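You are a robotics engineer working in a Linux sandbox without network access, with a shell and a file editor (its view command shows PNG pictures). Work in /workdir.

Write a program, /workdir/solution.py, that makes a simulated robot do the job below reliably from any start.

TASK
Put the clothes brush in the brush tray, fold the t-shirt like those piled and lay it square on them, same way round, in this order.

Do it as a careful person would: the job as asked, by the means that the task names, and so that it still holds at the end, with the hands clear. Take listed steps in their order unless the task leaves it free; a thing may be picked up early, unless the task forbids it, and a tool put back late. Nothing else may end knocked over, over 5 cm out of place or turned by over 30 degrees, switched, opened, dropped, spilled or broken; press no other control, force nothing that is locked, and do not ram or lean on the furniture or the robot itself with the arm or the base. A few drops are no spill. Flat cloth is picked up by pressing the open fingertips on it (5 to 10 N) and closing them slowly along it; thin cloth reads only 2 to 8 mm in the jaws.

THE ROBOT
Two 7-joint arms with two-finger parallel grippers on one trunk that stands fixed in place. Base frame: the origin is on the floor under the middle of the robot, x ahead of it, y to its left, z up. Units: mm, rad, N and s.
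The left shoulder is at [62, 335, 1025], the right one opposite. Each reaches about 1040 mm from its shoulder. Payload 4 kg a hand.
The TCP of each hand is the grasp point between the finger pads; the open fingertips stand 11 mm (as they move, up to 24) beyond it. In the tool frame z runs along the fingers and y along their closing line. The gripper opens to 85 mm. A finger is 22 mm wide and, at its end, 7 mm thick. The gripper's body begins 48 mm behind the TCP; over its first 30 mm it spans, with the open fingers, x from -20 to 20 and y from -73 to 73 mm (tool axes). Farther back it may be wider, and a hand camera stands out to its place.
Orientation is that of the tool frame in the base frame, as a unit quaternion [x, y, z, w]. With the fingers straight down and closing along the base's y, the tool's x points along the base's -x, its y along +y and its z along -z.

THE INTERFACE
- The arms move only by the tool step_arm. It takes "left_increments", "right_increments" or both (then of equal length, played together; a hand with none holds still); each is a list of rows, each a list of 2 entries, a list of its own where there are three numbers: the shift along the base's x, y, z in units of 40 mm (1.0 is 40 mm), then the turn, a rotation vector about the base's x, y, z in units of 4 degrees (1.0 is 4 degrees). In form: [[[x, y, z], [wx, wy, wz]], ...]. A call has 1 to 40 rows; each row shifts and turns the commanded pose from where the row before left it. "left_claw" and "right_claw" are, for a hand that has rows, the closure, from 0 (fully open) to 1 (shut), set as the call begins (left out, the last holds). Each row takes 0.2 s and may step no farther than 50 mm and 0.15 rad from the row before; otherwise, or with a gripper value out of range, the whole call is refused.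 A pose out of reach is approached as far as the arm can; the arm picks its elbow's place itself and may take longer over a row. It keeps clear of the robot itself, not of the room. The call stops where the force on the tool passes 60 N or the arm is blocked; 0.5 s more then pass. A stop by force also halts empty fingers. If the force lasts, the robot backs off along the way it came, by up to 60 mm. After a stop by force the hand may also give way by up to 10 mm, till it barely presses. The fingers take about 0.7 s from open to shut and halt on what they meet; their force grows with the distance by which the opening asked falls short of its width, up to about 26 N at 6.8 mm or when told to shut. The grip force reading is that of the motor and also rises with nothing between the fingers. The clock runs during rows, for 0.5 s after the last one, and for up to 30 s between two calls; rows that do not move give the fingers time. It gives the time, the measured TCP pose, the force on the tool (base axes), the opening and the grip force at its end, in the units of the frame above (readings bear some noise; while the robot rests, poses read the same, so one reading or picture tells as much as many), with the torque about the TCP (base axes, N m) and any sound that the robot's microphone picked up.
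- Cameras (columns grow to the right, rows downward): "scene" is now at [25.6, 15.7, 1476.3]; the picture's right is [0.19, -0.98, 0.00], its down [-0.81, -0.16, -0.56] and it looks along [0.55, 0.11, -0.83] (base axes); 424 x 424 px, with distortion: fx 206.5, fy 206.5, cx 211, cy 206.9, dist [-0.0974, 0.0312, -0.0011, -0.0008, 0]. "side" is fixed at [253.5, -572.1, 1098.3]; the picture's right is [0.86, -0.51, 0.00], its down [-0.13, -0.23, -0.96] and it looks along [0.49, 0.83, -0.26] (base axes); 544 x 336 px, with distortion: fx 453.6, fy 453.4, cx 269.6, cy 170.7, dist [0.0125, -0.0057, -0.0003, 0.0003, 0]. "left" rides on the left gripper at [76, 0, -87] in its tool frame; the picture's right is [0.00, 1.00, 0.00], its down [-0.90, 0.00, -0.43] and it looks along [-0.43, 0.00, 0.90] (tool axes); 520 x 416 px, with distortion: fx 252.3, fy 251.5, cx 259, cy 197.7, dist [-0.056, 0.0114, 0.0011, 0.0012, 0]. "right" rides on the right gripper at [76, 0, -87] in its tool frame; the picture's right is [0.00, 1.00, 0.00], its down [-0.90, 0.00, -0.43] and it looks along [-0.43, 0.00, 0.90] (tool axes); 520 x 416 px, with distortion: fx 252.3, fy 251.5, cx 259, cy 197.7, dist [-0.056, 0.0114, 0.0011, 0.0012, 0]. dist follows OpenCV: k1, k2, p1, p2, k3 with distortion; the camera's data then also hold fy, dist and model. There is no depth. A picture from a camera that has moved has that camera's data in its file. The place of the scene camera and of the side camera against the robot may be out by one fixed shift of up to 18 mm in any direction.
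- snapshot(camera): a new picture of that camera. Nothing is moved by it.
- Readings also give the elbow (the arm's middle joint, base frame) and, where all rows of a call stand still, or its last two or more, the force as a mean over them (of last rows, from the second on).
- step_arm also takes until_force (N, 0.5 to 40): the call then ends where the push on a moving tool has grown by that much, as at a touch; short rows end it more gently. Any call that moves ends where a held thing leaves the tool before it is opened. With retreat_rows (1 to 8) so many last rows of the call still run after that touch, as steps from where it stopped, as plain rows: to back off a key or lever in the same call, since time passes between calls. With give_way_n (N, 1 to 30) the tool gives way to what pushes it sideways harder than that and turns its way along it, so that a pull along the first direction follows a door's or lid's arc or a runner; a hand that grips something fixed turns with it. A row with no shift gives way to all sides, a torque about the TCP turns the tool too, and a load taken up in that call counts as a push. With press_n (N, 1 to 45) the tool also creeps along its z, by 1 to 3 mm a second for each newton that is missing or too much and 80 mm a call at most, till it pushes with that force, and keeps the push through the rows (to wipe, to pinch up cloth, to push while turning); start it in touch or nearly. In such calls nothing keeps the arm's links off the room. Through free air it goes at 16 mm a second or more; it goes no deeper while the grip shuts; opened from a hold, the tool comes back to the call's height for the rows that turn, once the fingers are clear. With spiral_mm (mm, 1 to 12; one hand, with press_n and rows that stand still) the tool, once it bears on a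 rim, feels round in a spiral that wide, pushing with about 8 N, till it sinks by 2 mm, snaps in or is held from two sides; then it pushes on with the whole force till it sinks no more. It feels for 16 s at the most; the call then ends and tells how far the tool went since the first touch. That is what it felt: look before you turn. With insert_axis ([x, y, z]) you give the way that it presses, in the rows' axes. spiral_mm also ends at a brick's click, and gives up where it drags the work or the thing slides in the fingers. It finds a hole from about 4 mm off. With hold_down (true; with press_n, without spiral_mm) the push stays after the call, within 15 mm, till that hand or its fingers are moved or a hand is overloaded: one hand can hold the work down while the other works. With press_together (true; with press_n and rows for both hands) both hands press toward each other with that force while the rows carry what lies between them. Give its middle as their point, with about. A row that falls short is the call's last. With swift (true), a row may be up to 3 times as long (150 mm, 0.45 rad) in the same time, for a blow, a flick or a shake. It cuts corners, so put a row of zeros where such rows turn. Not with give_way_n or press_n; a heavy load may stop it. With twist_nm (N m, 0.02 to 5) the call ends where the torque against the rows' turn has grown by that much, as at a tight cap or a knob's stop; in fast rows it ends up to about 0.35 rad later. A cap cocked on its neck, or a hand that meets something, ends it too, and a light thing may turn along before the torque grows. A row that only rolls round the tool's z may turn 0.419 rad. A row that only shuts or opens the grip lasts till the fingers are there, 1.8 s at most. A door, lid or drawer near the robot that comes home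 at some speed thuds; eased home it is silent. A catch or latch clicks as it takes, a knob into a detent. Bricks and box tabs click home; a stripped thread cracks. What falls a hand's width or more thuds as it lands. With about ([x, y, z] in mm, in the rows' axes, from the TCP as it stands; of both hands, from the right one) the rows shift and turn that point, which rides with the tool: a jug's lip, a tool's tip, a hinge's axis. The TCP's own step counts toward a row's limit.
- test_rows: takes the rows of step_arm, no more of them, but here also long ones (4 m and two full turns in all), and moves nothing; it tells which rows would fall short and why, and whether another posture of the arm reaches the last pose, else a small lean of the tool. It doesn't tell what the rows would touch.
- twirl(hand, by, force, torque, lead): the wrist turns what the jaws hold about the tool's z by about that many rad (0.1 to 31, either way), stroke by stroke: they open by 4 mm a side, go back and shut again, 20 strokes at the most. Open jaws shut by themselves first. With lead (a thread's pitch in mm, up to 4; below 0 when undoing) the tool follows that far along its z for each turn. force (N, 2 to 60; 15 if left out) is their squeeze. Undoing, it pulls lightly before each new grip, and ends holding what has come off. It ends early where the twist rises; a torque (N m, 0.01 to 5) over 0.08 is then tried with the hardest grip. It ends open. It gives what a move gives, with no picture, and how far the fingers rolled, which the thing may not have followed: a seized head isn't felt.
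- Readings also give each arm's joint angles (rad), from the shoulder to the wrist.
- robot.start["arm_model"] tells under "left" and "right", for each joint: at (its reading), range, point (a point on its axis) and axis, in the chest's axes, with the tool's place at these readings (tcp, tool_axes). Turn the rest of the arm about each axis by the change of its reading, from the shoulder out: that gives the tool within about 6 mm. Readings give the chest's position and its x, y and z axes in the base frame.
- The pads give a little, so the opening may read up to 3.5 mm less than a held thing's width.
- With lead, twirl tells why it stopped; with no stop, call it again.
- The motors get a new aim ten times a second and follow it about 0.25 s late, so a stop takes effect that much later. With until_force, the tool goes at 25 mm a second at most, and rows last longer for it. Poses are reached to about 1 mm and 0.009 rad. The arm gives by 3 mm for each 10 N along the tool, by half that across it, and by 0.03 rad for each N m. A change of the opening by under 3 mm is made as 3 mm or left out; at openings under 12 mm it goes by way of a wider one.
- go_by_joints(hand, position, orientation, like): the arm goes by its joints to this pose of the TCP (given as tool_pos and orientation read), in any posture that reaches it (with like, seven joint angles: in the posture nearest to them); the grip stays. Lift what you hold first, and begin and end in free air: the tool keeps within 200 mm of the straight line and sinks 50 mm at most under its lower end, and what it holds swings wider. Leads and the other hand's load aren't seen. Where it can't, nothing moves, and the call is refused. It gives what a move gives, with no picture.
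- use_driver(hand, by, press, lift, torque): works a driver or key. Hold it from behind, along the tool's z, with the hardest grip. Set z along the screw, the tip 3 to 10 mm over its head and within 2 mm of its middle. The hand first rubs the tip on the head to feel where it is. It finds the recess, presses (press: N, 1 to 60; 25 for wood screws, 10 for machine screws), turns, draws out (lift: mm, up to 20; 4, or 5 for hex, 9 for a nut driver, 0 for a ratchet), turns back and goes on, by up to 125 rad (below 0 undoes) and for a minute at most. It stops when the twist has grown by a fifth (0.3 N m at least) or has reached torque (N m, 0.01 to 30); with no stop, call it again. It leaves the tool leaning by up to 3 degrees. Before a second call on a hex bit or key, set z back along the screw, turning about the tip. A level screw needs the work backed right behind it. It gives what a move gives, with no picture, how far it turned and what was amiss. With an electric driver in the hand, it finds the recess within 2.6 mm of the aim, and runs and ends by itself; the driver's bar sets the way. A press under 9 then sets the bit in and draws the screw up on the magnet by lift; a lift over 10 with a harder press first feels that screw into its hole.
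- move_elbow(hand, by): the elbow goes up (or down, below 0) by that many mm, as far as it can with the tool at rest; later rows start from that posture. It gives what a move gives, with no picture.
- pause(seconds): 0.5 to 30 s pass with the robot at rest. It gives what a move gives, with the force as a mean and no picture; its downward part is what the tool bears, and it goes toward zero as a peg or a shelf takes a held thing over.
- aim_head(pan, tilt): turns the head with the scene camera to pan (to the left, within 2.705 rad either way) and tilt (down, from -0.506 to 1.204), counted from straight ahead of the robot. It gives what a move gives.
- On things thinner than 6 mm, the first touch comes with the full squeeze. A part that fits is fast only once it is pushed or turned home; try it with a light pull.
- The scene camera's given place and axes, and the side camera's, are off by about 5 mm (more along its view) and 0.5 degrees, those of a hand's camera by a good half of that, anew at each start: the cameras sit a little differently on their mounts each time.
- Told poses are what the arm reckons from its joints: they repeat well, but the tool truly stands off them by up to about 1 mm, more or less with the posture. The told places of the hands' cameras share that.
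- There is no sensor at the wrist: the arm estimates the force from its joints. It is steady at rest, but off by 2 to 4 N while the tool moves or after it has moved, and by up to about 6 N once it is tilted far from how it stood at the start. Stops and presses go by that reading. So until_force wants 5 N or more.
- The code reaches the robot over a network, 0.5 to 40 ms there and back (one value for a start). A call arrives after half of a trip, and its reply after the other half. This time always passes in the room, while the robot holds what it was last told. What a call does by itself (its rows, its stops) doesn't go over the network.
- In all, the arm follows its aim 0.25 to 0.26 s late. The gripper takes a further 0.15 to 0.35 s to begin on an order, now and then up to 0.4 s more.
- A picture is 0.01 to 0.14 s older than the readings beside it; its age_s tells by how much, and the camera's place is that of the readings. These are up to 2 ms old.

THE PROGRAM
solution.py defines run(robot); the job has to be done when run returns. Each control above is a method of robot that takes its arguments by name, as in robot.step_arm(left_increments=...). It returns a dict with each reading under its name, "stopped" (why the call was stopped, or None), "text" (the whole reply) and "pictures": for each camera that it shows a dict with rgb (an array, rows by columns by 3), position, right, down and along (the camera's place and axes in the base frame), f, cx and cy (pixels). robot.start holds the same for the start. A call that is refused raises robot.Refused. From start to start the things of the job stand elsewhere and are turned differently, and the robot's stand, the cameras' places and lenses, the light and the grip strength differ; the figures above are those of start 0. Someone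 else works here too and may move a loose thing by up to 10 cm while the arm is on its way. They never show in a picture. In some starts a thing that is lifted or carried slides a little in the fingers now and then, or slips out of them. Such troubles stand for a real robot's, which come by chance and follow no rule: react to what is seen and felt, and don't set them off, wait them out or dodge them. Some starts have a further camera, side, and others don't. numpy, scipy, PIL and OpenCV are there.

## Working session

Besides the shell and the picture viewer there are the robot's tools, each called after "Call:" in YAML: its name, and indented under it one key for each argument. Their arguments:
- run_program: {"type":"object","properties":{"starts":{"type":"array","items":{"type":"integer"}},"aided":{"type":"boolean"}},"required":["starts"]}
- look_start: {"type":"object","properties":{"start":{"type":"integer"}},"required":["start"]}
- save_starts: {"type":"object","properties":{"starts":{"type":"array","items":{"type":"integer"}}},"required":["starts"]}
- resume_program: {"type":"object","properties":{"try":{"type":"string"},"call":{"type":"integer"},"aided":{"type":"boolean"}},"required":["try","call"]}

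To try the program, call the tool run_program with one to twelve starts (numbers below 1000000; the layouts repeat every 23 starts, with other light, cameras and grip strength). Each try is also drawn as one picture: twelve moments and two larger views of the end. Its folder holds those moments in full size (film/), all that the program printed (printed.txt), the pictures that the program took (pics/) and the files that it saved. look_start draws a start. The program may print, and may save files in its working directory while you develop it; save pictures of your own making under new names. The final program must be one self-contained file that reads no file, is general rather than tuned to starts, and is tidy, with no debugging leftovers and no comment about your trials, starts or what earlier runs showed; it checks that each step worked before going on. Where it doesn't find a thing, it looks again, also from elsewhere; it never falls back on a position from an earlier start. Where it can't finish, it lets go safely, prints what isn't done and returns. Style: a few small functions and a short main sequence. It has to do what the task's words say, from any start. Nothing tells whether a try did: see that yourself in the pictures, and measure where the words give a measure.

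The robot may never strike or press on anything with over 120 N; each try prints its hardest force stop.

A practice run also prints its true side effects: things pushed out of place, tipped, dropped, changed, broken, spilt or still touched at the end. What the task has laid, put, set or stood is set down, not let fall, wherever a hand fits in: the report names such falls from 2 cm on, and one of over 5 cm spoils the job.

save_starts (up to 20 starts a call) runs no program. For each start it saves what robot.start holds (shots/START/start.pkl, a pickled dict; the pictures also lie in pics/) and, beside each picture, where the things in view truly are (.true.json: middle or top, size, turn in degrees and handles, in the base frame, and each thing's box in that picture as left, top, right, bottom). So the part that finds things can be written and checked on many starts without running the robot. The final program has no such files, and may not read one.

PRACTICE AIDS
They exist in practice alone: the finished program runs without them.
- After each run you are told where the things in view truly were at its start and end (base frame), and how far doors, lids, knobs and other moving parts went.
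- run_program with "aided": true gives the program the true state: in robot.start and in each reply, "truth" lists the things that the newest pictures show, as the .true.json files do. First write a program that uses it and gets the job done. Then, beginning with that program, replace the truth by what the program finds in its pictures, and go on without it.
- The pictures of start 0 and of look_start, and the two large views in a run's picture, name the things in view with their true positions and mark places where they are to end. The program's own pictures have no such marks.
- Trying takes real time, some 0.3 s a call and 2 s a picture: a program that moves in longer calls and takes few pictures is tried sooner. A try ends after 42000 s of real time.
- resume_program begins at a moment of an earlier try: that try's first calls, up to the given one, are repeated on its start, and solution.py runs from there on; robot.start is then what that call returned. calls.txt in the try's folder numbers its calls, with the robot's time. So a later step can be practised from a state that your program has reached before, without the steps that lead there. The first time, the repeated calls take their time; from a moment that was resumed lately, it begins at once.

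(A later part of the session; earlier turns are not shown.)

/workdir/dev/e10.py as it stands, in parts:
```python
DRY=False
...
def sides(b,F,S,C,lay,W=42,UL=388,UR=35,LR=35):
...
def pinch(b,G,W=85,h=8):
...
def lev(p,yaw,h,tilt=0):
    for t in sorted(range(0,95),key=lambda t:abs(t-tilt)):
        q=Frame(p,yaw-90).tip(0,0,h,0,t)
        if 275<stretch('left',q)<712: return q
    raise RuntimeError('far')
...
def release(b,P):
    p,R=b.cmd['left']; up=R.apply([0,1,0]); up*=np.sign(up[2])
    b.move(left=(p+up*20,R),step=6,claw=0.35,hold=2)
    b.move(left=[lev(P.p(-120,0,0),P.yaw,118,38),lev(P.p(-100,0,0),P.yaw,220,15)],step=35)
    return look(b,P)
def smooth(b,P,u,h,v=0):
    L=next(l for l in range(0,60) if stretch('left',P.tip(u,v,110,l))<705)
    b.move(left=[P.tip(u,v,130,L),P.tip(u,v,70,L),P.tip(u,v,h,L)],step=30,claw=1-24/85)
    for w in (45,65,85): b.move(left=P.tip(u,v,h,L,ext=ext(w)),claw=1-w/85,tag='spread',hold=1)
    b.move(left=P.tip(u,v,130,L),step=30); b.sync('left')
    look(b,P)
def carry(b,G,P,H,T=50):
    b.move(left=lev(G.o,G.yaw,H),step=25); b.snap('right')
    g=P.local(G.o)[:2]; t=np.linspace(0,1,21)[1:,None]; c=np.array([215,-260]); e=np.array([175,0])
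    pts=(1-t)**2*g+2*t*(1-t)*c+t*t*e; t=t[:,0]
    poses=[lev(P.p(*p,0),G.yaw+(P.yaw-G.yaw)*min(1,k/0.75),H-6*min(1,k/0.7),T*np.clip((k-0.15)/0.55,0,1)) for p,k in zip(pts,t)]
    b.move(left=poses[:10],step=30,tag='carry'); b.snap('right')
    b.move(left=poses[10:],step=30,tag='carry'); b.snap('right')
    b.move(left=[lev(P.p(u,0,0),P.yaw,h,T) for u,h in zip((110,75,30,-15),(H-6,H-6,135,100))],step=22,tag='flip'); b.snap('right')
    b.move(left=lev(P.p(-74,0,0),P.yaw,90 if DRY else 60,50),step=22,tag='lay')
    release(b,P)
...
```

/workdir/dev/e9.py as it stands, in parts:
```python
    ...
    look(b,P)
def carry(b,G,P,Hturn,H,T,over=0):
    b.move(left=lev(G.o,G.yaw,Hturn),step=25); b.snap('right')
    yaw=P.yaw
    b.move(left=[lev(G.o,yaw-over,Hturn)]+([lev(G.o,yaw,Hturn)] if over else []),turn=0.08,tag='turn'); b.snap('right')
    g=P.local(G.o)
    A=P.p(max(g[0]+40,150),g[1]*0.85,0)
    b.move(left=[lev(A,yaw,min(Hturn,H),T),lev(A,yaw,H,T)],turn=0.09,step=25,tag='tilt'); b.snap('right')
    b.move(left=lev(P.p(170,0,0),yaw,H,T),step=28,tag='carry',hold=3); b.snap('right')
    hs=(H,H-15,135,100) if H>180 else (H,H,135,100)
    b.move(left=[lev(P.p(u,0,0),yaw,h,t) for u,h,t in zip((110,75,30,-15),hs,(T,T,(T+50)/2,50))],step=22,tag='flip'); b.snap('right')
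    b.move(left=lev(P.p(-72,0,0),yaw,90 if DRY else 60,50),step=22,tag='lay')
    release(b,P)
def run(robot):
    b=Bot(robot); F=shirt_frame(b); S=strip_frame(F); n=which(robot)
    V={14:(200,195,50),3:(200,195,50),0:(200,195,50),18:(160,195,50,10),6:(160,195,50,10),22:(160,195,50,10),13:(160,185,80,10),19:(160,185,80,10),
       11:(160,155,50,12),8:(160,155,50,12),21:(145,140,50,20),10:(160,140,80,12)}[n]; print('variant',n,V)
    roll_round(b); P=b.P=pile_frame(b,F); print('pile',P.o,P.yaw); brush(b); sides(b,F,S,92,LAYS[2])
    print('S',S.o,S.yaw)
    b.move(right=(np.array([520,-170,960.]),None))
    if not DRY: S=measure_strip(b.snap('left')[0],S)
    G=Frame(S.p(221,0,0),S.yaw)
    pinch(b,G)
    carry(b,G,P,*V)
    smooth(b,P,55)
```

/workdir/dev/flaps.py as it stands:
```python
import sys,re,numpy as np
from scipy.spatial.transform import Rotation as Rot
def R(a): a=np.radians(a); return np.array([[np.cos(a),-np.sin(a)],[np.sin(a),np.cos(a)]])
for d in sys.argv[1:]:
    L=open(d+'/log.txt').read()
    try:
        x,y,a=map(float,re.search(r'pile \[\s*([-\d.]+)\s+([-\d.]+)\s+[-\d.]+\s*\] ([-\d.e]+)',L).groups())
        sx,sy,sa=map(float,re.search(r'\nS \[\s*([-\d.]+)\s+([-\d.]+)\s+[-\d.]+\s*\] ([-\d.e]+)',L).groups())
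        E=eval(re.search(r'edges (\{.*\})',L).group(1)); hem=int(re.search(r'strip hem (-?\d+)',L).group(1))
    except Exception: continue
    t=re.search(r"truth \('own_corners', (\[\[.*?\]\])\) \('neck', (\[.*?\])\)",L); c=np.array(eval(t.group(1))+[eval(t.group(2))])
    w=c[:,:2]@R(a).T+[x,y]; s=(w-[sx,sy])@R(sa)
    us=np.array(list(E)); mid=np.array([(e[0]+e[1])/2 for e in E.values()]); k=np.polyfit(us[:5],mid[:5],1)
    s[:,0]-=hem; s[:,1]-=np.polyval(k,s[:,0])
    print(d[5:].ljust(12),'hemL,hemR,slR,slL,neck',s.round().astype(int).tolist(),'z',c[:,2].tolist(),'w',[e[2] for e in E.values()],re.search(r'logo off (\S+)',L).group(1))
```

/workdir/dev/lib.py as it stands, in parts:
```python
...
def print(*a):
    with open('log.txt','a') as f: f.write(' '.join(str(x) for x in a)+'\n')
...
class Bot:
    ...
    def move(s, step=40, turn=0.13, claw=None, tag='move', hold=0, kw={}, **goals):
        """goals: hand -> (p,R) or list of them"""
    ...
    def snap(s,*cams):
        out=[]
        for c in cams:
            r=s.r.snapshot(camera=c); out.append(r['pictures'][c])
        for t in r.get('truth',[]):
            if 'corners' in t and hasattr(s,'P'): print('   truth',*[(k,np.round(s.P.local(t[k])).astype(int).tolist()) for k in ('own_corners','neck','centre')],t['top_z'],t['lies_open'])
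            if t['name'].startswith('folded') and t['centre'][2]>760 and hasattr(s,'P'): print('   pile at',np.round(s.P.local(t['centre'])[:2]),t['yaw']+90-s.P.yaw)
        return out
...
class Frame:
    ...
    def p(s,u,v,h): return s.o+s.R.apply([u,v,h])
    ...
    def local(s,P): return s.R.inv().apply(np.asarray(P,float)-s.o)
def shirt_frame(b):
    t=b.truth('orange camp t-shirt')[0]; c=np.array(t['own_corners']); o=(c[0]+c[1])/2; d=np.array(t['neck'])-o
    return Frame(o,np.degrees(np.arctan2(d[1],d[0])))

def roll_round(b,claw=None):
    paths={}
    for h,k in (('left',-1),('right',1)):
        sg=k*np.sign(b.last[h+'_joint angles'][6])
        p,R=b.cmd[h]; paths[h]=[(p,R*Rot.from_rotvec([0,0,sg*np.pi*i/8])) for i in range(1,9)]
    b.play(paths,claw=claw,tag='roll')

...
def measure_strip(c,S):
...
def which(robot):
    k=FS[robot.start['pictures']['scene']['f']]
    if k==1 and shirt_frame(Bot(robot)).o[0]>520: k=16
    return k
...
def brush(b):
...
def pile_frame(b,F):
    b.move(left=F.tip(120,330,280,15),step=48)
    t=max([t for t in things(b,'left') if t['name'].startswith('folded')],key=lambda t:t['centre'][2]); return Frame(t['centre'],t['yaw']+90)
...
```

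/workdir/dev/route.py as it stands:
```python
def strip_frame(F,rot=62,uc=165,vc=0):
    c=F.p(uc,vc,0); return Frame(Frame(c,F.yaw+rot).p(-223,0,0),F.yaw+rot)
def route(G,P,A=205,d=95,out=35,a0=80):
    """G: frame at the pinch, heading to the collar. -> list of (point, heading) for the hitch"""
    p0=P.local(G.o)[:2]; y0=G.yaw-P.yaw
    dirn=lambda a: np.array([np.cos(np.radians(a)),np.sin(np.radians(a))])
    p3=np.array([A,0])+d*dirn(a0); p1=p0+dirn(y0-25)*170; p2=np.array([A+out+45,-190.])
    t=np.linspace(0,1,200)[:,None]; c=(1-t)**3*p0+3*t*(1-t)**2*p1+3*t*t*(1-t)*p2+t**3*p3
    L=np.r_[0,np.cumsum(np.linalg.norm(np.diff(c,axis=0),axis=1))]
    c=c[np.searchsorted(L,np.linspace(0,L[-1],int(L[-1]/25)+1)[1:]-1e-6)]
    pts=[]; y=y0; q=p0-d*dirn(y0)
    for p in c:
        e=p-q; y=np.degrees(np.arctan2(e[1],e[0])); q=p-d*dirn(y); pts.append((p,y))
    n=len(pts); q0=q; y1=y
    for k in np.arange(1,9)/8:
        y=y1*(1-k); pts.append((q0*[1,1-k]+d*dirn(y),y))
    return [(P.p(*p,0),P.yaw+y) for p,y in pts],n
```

Call:
run_program:
  starts: [14,3,0,18,6,22,13,19,11,8,21,10]
  aided: true

```text
start 14: the program ran to its end; ended at 98 s after 58 calls; force stops 0; side effects: none; picture: runs/020_start14/film.png
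truly, at the start (base frame, mm): clothes brush middle [688.0, -88.0, 754.0], turned 13.0 degrees; brush tray top [720.0, -232.0, 744.0], turned -34.0 degrees; orange camp t-shirt middle [760.0, 140.0, 742.0], its own corners (two of the hem, then the upper outer ends) [[531.0, 310.0, 742.0], [526.0, -23.0, 742.0], [871.0, -114.0, 743.0], [879.0, 391.0, 743.0]], the middle of its top edge [963.0, 137.0, 742.0], 100% lying open; brush tray middle [720.0, -232.0, 754.0], turned -34.0 degrees; folded camp t-shirt middle [658.0, 522.0, 771.0], turned -86.0 degrees; folded camp t-shirt middle [660.0, 517.0, 750.0], turned -88.0 degrees
truly, at the end (base frame, mm): clothes brush middle [720.0, -232.0, 758.0], turned -34.0 degrees; brush tray top [720.0, -232.0, 744.0], turned -34.0 degrees; orange camp t-shirt middle [664.0, 510.0, 799.0], its own corners (two of the hem, then the upper outer ends) [[782.0, 510.0, 780.0], [784.0, 511.0, 804.0], [685.0, 577.0, 787.0], [674.0, 480.0, 798.0]], the middle of its top edge [744.0, 504.0, 823.0], 23% lying open; folded camp t-shirt middle [658.0, 522.0, 771.0], turned -86.0 degrees; brush tray middle [720.0, -232.0, 754.0], turned -34.0 degrees; folded camp t-shirt middle [660.0, 517.0, 750.0], turned -88.0 degrees

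start 3: the program ran to its end; ended at 112 s after 68 calls; force stops 0; side effects: none; picture: runs/020_start3/film.png
truly, at the start (base frame, mm): clothes brush middle [636.0, -42.0, 754.0], turned 30.0 degrees; brush tray top [724.0, -218.0, 744.0], turned 23.0 degrees; orange camp t-shirt middle [757.0, 196.0, 742.0], its own corners (two of the hem, then the upper outer ends) [[501.0, 323.0, 742.0], [554.0, -5.0, 742.0], [910.0, -35.0, 743.0], [830.0, 463.0, 743.0]], the middle of its top edge [957.0, 228.0, 742.0], 100% lying open; brush tray middle [724.0, -218.0, 754.0], turned 23.0 degrees
truly, at the end (base frame, mm): clothes brush middle [724.0, -218.0, 758.0], turned 23.0 degrees; brush tray top [724.0, -218.0, 744.0], turned 23.0 degrees; orange camp t-shirt middle [660.0, 592.0, 795.0], its own corners (two of the hem, then the upper outer ends) [[753.0, 624.0, 791.0], [748.0, 615.0, 798.0], [664.0, 649.0, 798.0], [734.0, 669.0, 786.0]], the middle of its top edge [757.0, 596.0, 810.0], 27% lying open; folded camp t-shirt middle [650.0, 598.0, 771.0], turned -63.0 degrees; folded camp t-shirt middle [652.0, 594.0, 750.0], turned -65.0 degrees; brush tray middle [724.0, -218.0, 754.0], turned 23.0 degrees

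start 0: the program ran to its end; ended at 97 s after 58 calls; force stops 0; side effects: none; picture: runs/020_start0/film.png
truly, at the start (base frame, mm): clothes brush middle [692.0, 77.0, 754.0], turned 13.0 degrees; brush tray top [717.0, -78.0, 744.0], turned 9.0 degrees; orange camp t-shirt middle [704.0, 292.0, 742.0], its own corners (two of the hem, then the upper outer ends) [[441.0, 403.0, 742.0], [515.0, 78.0, 742.0], [872.0, 71.0, 743.0], [760.0, 563.0, 743.0]], the middle of its top edge [901.0, 337.0, 742.0], 100% lying open; folded camp t-shirt middle [538.0, 631.0, 771.0], turned -90.0 degrees; folded camp t-shirt middle [537.0, 620.0, 750.0], turned -92.0 degrees; brush tray middle [717.0, -78.0, 754.0], turned 9.0 degrees
truly, at the end (base frame, mm): clothes brush middle [718.0, -77.0, 758.0], turned 9.0 degrees; brush tray top [717.0, -78.0, 744.0], turned 9.0 degrees; orange camp t-shirt middle [536.0, 614.0, 797.0], its own corners (two of the hem, then the upper outer ends) [[655.0, 618.0, 782.0], [645.0, 590.0, 808.0], [553.0, 629.0, 807.0], [551.0, 562.0, 794.0]], the middle of its top edge [629.0, 597.0, 814.0], 23% lying open; folded camp t-shirt middle [538.0, 631.0, 771.0], turned -90.0 degrees; folded camp t-shirt middle [537.0, 620.0, 750.0], turned -92.0 degrees; brush tray middle [717.0, -78.0, 754.0], turned 9.0 degrees

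start 18: the program ran to its end; ended at 92 s after 58 calls; force stops 0; side effects: none; picture: runs/020_start18/film.png
truly, at the start (base frame, mm): clothes brush middle [625.0, -28.0, 754.0], turned -8.0 degrees; brush tray top [631.0, -175.0, 744.0], turned 39.0 degrees; orange camp t-shirt middle [767.0, 203.0, 742.0], its own corners (two of the hem, then the upper outer ends) [[536.0, 369.0, 742.0], [535.0, 36.0, 742.0], [882.0, -50.0, 743.0], [882.0, 455.0, 743.0]], the middle of its top edge [970.0, 203.0, 742.0], 100% lying open; brush tray middle [631.0, -175.0, 754.0], turned 39.0 degrees
truly, at the end (base frame, mm): clothes brush middle [630.0, -174.0, 758.0], turned 39.0 degrees; brush tray top [631.0, -175.0, 744.0], turned 39.0 degrees; orange camp t-shirt middle [688.0, 595.0, 797.0], its own corners (two of the hem, then the upper outer ends) [[769.0, 507.0, 793.0], [734.0, 509.0, 787.0], [729.0, 587.0, 801.0], [792.0, 585.0, 784.0]], the middle of its top edge [744.0, 530.0, 815.0], 26% lying open; brush tray middle [631.0, -175.0, 754.0], turned 39.0 degrees; folded camp t-shirt middle [690.0, 614.0, 771.0], turned -111.0 degrees; folded camp t-shirt middle [685.0, 611.0, 750.0], turned -114.0 degrees

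start 6: the program ran to its end; ended at 94 s after 58 calls; force stops 0; side effects: none; picture: runs/020_start6/film.png
truly, at the start (base frame, mm): clothes brush middle [628.0, -39.0, 754.0], turned 22.0 degrees; brush tray top [683.0, -145.0, 744.0], turned 5.0 degrees; orange camp t-shirt middle [735.0, 231.0, 742.0], its own corners (two of the hem, then the upper outer ends) [[471.0, 339.0, 742.0], [548.0, 15.0, 742.0], [905.0, 12.0, 743.0], [788.0, 503.0, 743.0]], the middle of its top edge [932.0, 278.0, 742.0], 100% lying open; folded camp t-shirt middle [555.0, 557.0, 771.0], turned -63.0 degrees; folded camp t-shirt middle [557.0, 555.0, 750.0], turned -66.0 degrees; brush tray middle [683.0, -145.0, 754.0], turned 5.0 degrees
truly, at the end (base frame, mm): clothes brush middle [683.0, -145.0, 758.0], turned 5.0 degrees; brush tray top [683.0, -145.0, 744.0], turned 5.0 degrees; orange camp t-shirt middle [558.0, 542.0, 796.0], its own corners (two of the hem, then the upper outer ends) [[640.0, 577.0, 792.0], [661.0, 541.0, 783.0], [546.0, 609.0, 791.0], [617.0, 531.0, 804.0]], the middle of its top edge [640.0, 604.0, 795.0], 25% lying open; brush tray middle [683.0, -145.0, 754.0], turned 5.0 degrees; folded camp t-shirt middle [558.0, 547.0, 771.0], turned -64.0 degrees; folded camp t-shirt middle [560.0, 546.0, 750.0], turned -67.0 degrees

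start 22: the program ran to its end; ended at 93 s after 58 calls; force stops 0; side effects: none; picture: runs/020_start22/film.png
truly, at the start (base frame, mm): clothes brush middle [677.0, 38.0, 754.0], turned -9.0 degrees; brush tray top [673.0, -84.0, 744.0], turned 17.0 degrees; orange camp t-shirt middle [719.0, 303.0, 742.0], its own corners (two of the hem, then the upper outer ends) [[454.0, 411.0, 742.0], [532.0, 87.0, 742.0], [889.0, 84.0, 743.0], [771.0, 575.0, 743.0]], the middle of its top edge [916.0, 350.0, 742.0], 100% lying open; brush tray middle [673.0, -84.0, 754.0], turned 17.0 degrees
truly, at the end (base frame, mm): clothes brush middle [674.0, -84.0, 758.0], turned 17.0 degrees; brush tray top [673.0, -84.0, 744.0], turned 17.0 degrees; orange camp t-shirt middle [590.0, 688.0, 796.0], its own corners (two of the hem, then the upper outer ends) [[690.0, 681.0, 793.0], [682.0, 679.0, 792.0], [631.0, 736.0, 800.0], [601.0, 649.0, 790.0]], the middle of its top edge [691.0, 664.0, 810.0], 24% lying open; brush tray middle [673.0, -84.0, 754.0], turned 17.0 degrees; folded camp t-shirt middle [591.0, 711.0, 771.0], turned -80.0 degrees; folded camp t-shirt middle [592.0, 699.0, 750.0], turned -82.0 degrees

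start 13: the program ran to its end; ended at 92 s after 58 calls; force stops 0; side effects: none; picture: runs/020_start13/film.png
truly, at the start (base frame, mm): clothes brush middle [623.0, 0.0, 754.0], turned 11.0 degrees; brush tray top [634.0, -180.0, 744.0], turned -13.0 degrees; orange camp t-shirt middle [735.0, 208.0, 742.0], its own corners (two of the hem, then the upper outer ends) [[488.0, 351.0, 742.0], [521.0, 20.0, 742.0], [874.0, -32.0, 743.0], [825.0, 470.0, 743.0]], the middle of its top edge [937.0, 228.0, 742.0], 100% lying open; brush tray middle [634.0, -180.0, 754.0], turned -13.0 degrees
truly, at the end (base frame, mm): clothes brush middle [634.0, -181.0, 758.0], turned -13.0 degrees; brush tray top [634.0, -180.0, 744.0], turned -13.0 degrees; orange camp t-shirt middle [694.0, 615.0, 795.0], its own corners (two of the hem, then the upper outer ends) [[810.0, 589.0, 797.0], [791.0, 592.0, 803.0], [722.0, 664.0, 797.0], [799.0, 649.0, 784.0]], the middle of its top edge [771.0, 567.0, 815.0], 27% lying open; brush tray middle [634.0, -180.0, 754.0], turned -13.0 degrees; folded camp t-shirt middle [691.0, 628.0, 771.0], turned -98.0 degrees; folded camp t-shirt middle [687.0, 619.0, 750.0], turned -101.0 degrees

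start 19: the program ran to its end; ended at 100 s after 58 calls; force stops 0; side effects: none; picture: runs/020_start19/film.png
truly, at the start (base frame, mm): clothes brush middle [664.0, -68.0, 754.0], turned 7.0 degrees; brush tray top [720.0, -276.0, 744.0], turned -30.0 degrees; orange camp t-shirt middle [744.0, 150.0, 742.0], its own corners (two of the hem, then the upper outer ends) [[491.0, 281.0, 742.0], [539.0, -48.0, 742.0], [894.0, -84.0, 743.0], [822.0, 416.0, 743.0]], the middle of its top edge [945.0, 179.0, 742.0], 100% lying open; brush tray middle [720.0, -276.0, 754.0], turned -30.0 degrees
truly, at the end (base frame, mm): clothes brush middle [720.0, -278.0, 758.0], turned -30.0 degrees; brush tray top [720.0, -276.0, 744.0], turned -30.0 degrees; orange camp t-shirt middle [699.0, 526.0, 796.0], its own corners (two of the hem, then the upper outer ends) [[805.0, 542.0, 793.0], [788.0, 532.0, 795.0], [714.0, 565.0, 795.0], [759.0, 638.0, 784.0]], the middle of its top edge [799.0, 514.0, 815.0], 26% lying open; folded camp t-shirt middle [682.0, 546.0, 771.0], turned -58.0 degrees; folded camp t-shirt middle [685.0, 538.0, 750.0], turned -61.0 degrees; brush tray middle [720.0, -276.0, 754.0], turned -30.0 degrees

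start 11: the program ran to its end; ended at 95 s after 58 calls; force stops 0; side effects: none; picture: runs/020_start11/film.png
truly, at the start (base frame, mm): clothes brush middle [670.0, -102.0, 754.0], turned -3.0 degrees; brush tray top [715.0, -234.0, 744.0], turned -19.0 degrees; orange camp t-shirt middle [751.0, 144.0, 742.0], its own corners (two of the hem, then the upper outer ends) [[501.0, 282.0, 742.0], [540.0, -49.0, 742.0], [895.0, -94.0, 743.0], [835.0, 408.0, 743.0]], the middle of its top edge [952.0, 167.0, 742.0], 100% lying open; brush tray middle [715.0, -234.0, 754.0], turned -19.0 degrees; folded camp t-shirt middle [630.0, 507.0, 771.0], turned -103.0 degrees; folded camp t-shirt middle [626.0, 501.0, 750.0], turned -105.0 degrees
truly, at the end (base frame, mm): clothes brush middle [716.0, -234.0, 758.0], turned -19.0 degrees; brush tray top [715.0, -234.0, 744.0], turned -19.0 degrees; orange camp t-shirt middle [625.0, 493.0, 795.0], its own corners (two of the hem, then the upper outer ends) [[714.0, 465.0, 793.0], [706.0, 425.0, 792.0], [672.0, 544.0, 795.0], [696.0, 503.0, 795.0]], the middle of its top edge [723.0, 443.0, 787.0], 27% lying open; folded camp t-shirt middle [630.0, 507.0, 771.0], turned -103.0 degrees; brush tray middle [715.0, -234.0, 754.0], turned -19.0 degrees; folded camp t-shirt middle [626.0, 501.0, 750.0], turned -105.0 degrees

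start 8: the program ran to its end; ended at 100 s after 63 calls; force stops 0; side effects: none; picture: runs/020_start8/film.png
truly, at the start (base frame, mm): clothes brush middle [602.0, -40.0, 754.0], turned 12.0 degrees; brush tray top [659.0, -199.0, 744.0], turned -20.0 degrees; orange camp t-shirt middle [733.0, 205.0, 742.0], its own corners (two of the hem, then the upper outer ends) [[489.0, 352.0, 742.0], [516.0, 20.0, 742.0], [869.0, -37.0, 743.0], [827.0, 466.0, 743.0]], the middle of its top edge [935.0, 222.0, 742.0], 100% lying open; brush tray middle [659.0, -199.0, 754.0], turned -20.0 degrees
truly, at the end (base frame, mm): clothes brush middle [659.0, -198.0, 758.0], turned -20.0 degrees; brush tray top [659.0, -199.0, 744.0], turned -20.0 degrees; orange camp t-shirt middle [672.0, 611.0, 796.0], its own corners (two of the hem, then the upper outer ends) [[771.0, 601.0, 791.0], [762.0, 574.0, 798.0], [728.0, 661.0, 797.0], [710.0, 569.0, 796.0]], the middle of its top edge [762.0, 554.0, 806.0], 25% lying open; brush tray middle [659.0, -199.0, 754.0], turned -20.0 degrees; folded camp t-shirt middle [676.0, 617.0, 771.0], turned -99.0 degrees; folded camp t-shirt middle [673.0, 608.0, 750.0], turned -102.0 degrees

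start 21: the program ran to its end; ended at 96 s after 58 calls; force stops 0; side effects: none; picture: runs/020_start21/film.png
truly, at the start (base frame, mm): clothes brush middle [676.0, -89.0, 754.0], turned -1.0 degrees; brush tray top [682.0, -225.0, 744.0], turned -5.0 degrees; orange camp t-shirt middle [746.0, 174.0, 742.0], its own corners (two of the hem, then the upper outer ends) [[490.0, 300.0, 742.0], [544.0, -28.0, 742.0], [900.0, -56.0, 743.0], [817.0, 442.0, 743.0]], the middle of its top edge [945.0, 207.0, 742.0], 100% lying open; brush tray middle [682.0, -225.0, 754.0], turned -5.0 degrees
truly, at the end (base frame, mm): clothes brush middle [682.0, -225.0, 758.0], turned -5.0 degrees; brush tray top [682.0, -225.0, 744.0], turned -5.0 degrees; orange camp t-shirt middle [696.0, 566.0, 796.0], its own corners (two of the hem, then the upper outer ends) [[792.0, 570.0, 802.0], [804.0, 566.0, 789.0], [717.0, 610.0, 797.0], [730.0, 526.0, 797.0]], the middle of its top edge [796.0, 555.0, 808.0], 25% lying open; brush tray middle [682.0, -225.0, 754.0], turned -5.0 degrees; folded camp t-shirt middle [704.0, 580.0, 771.0], turned -82.0 degrees; folded camp t-shirt middle [704.0, 570.0, 750.0], turned -84.0 degrees

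start 10: the program ran to its end; ended at 94 s after 58 calls; force stops 0; side effects: none; picture: runs/020_start10/film.png
truly, at the start (base frame, mm): clothes brush middle [693.0, 130.0, 754.0], turned -8.0 degrees; brush tray top [665.0, -57.0, 744.0], turned 47.0 degrees; orange camp t-shirt middle [731.0, 349.0, 742.0], its own corners (two of the hem, then the upper outer ends) [[475.0, 475.0, 742.0], [531.0, 147.0, 742.0], [887.0, 120.0, 743.0], [802.0, 617.0, 743.0]], the middle of its top edge [931.0, 383.0, 742.0], 100% lying open; brush tray middle [665.0, -57.0, 754.0], turned 47.0 degrees
truly, at the end (base frame, mm): clothes brush middle [666.0, -55.0, 758.0], turned 47.0 degrees; brush tray top [665.0, -57.0, 744.0], turned 47.0 degrees; orange camp t-shirt middle [554.0, 700.0, 796.0], its own corners (two of the hem, then the upper outer ends) [[664.0, 702.0, 801.0], [662.0, 703.0, 796.0], [574.0, 721.0, 805.0], [575.0, 656.0, 791.0]], the middle of its top edge [656.0, 699.0, 805.0], 25% lying open; folded camp t-shirt middle [563.0, 695.0, 771.0], turned -83.0 degrees; brush tray middle [665.0, -57.0, 754.0], turned 47.0 degrees; folded camp t-shirt middle [563.0, 684.0, 750.0], turned -86.0 degrees
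```

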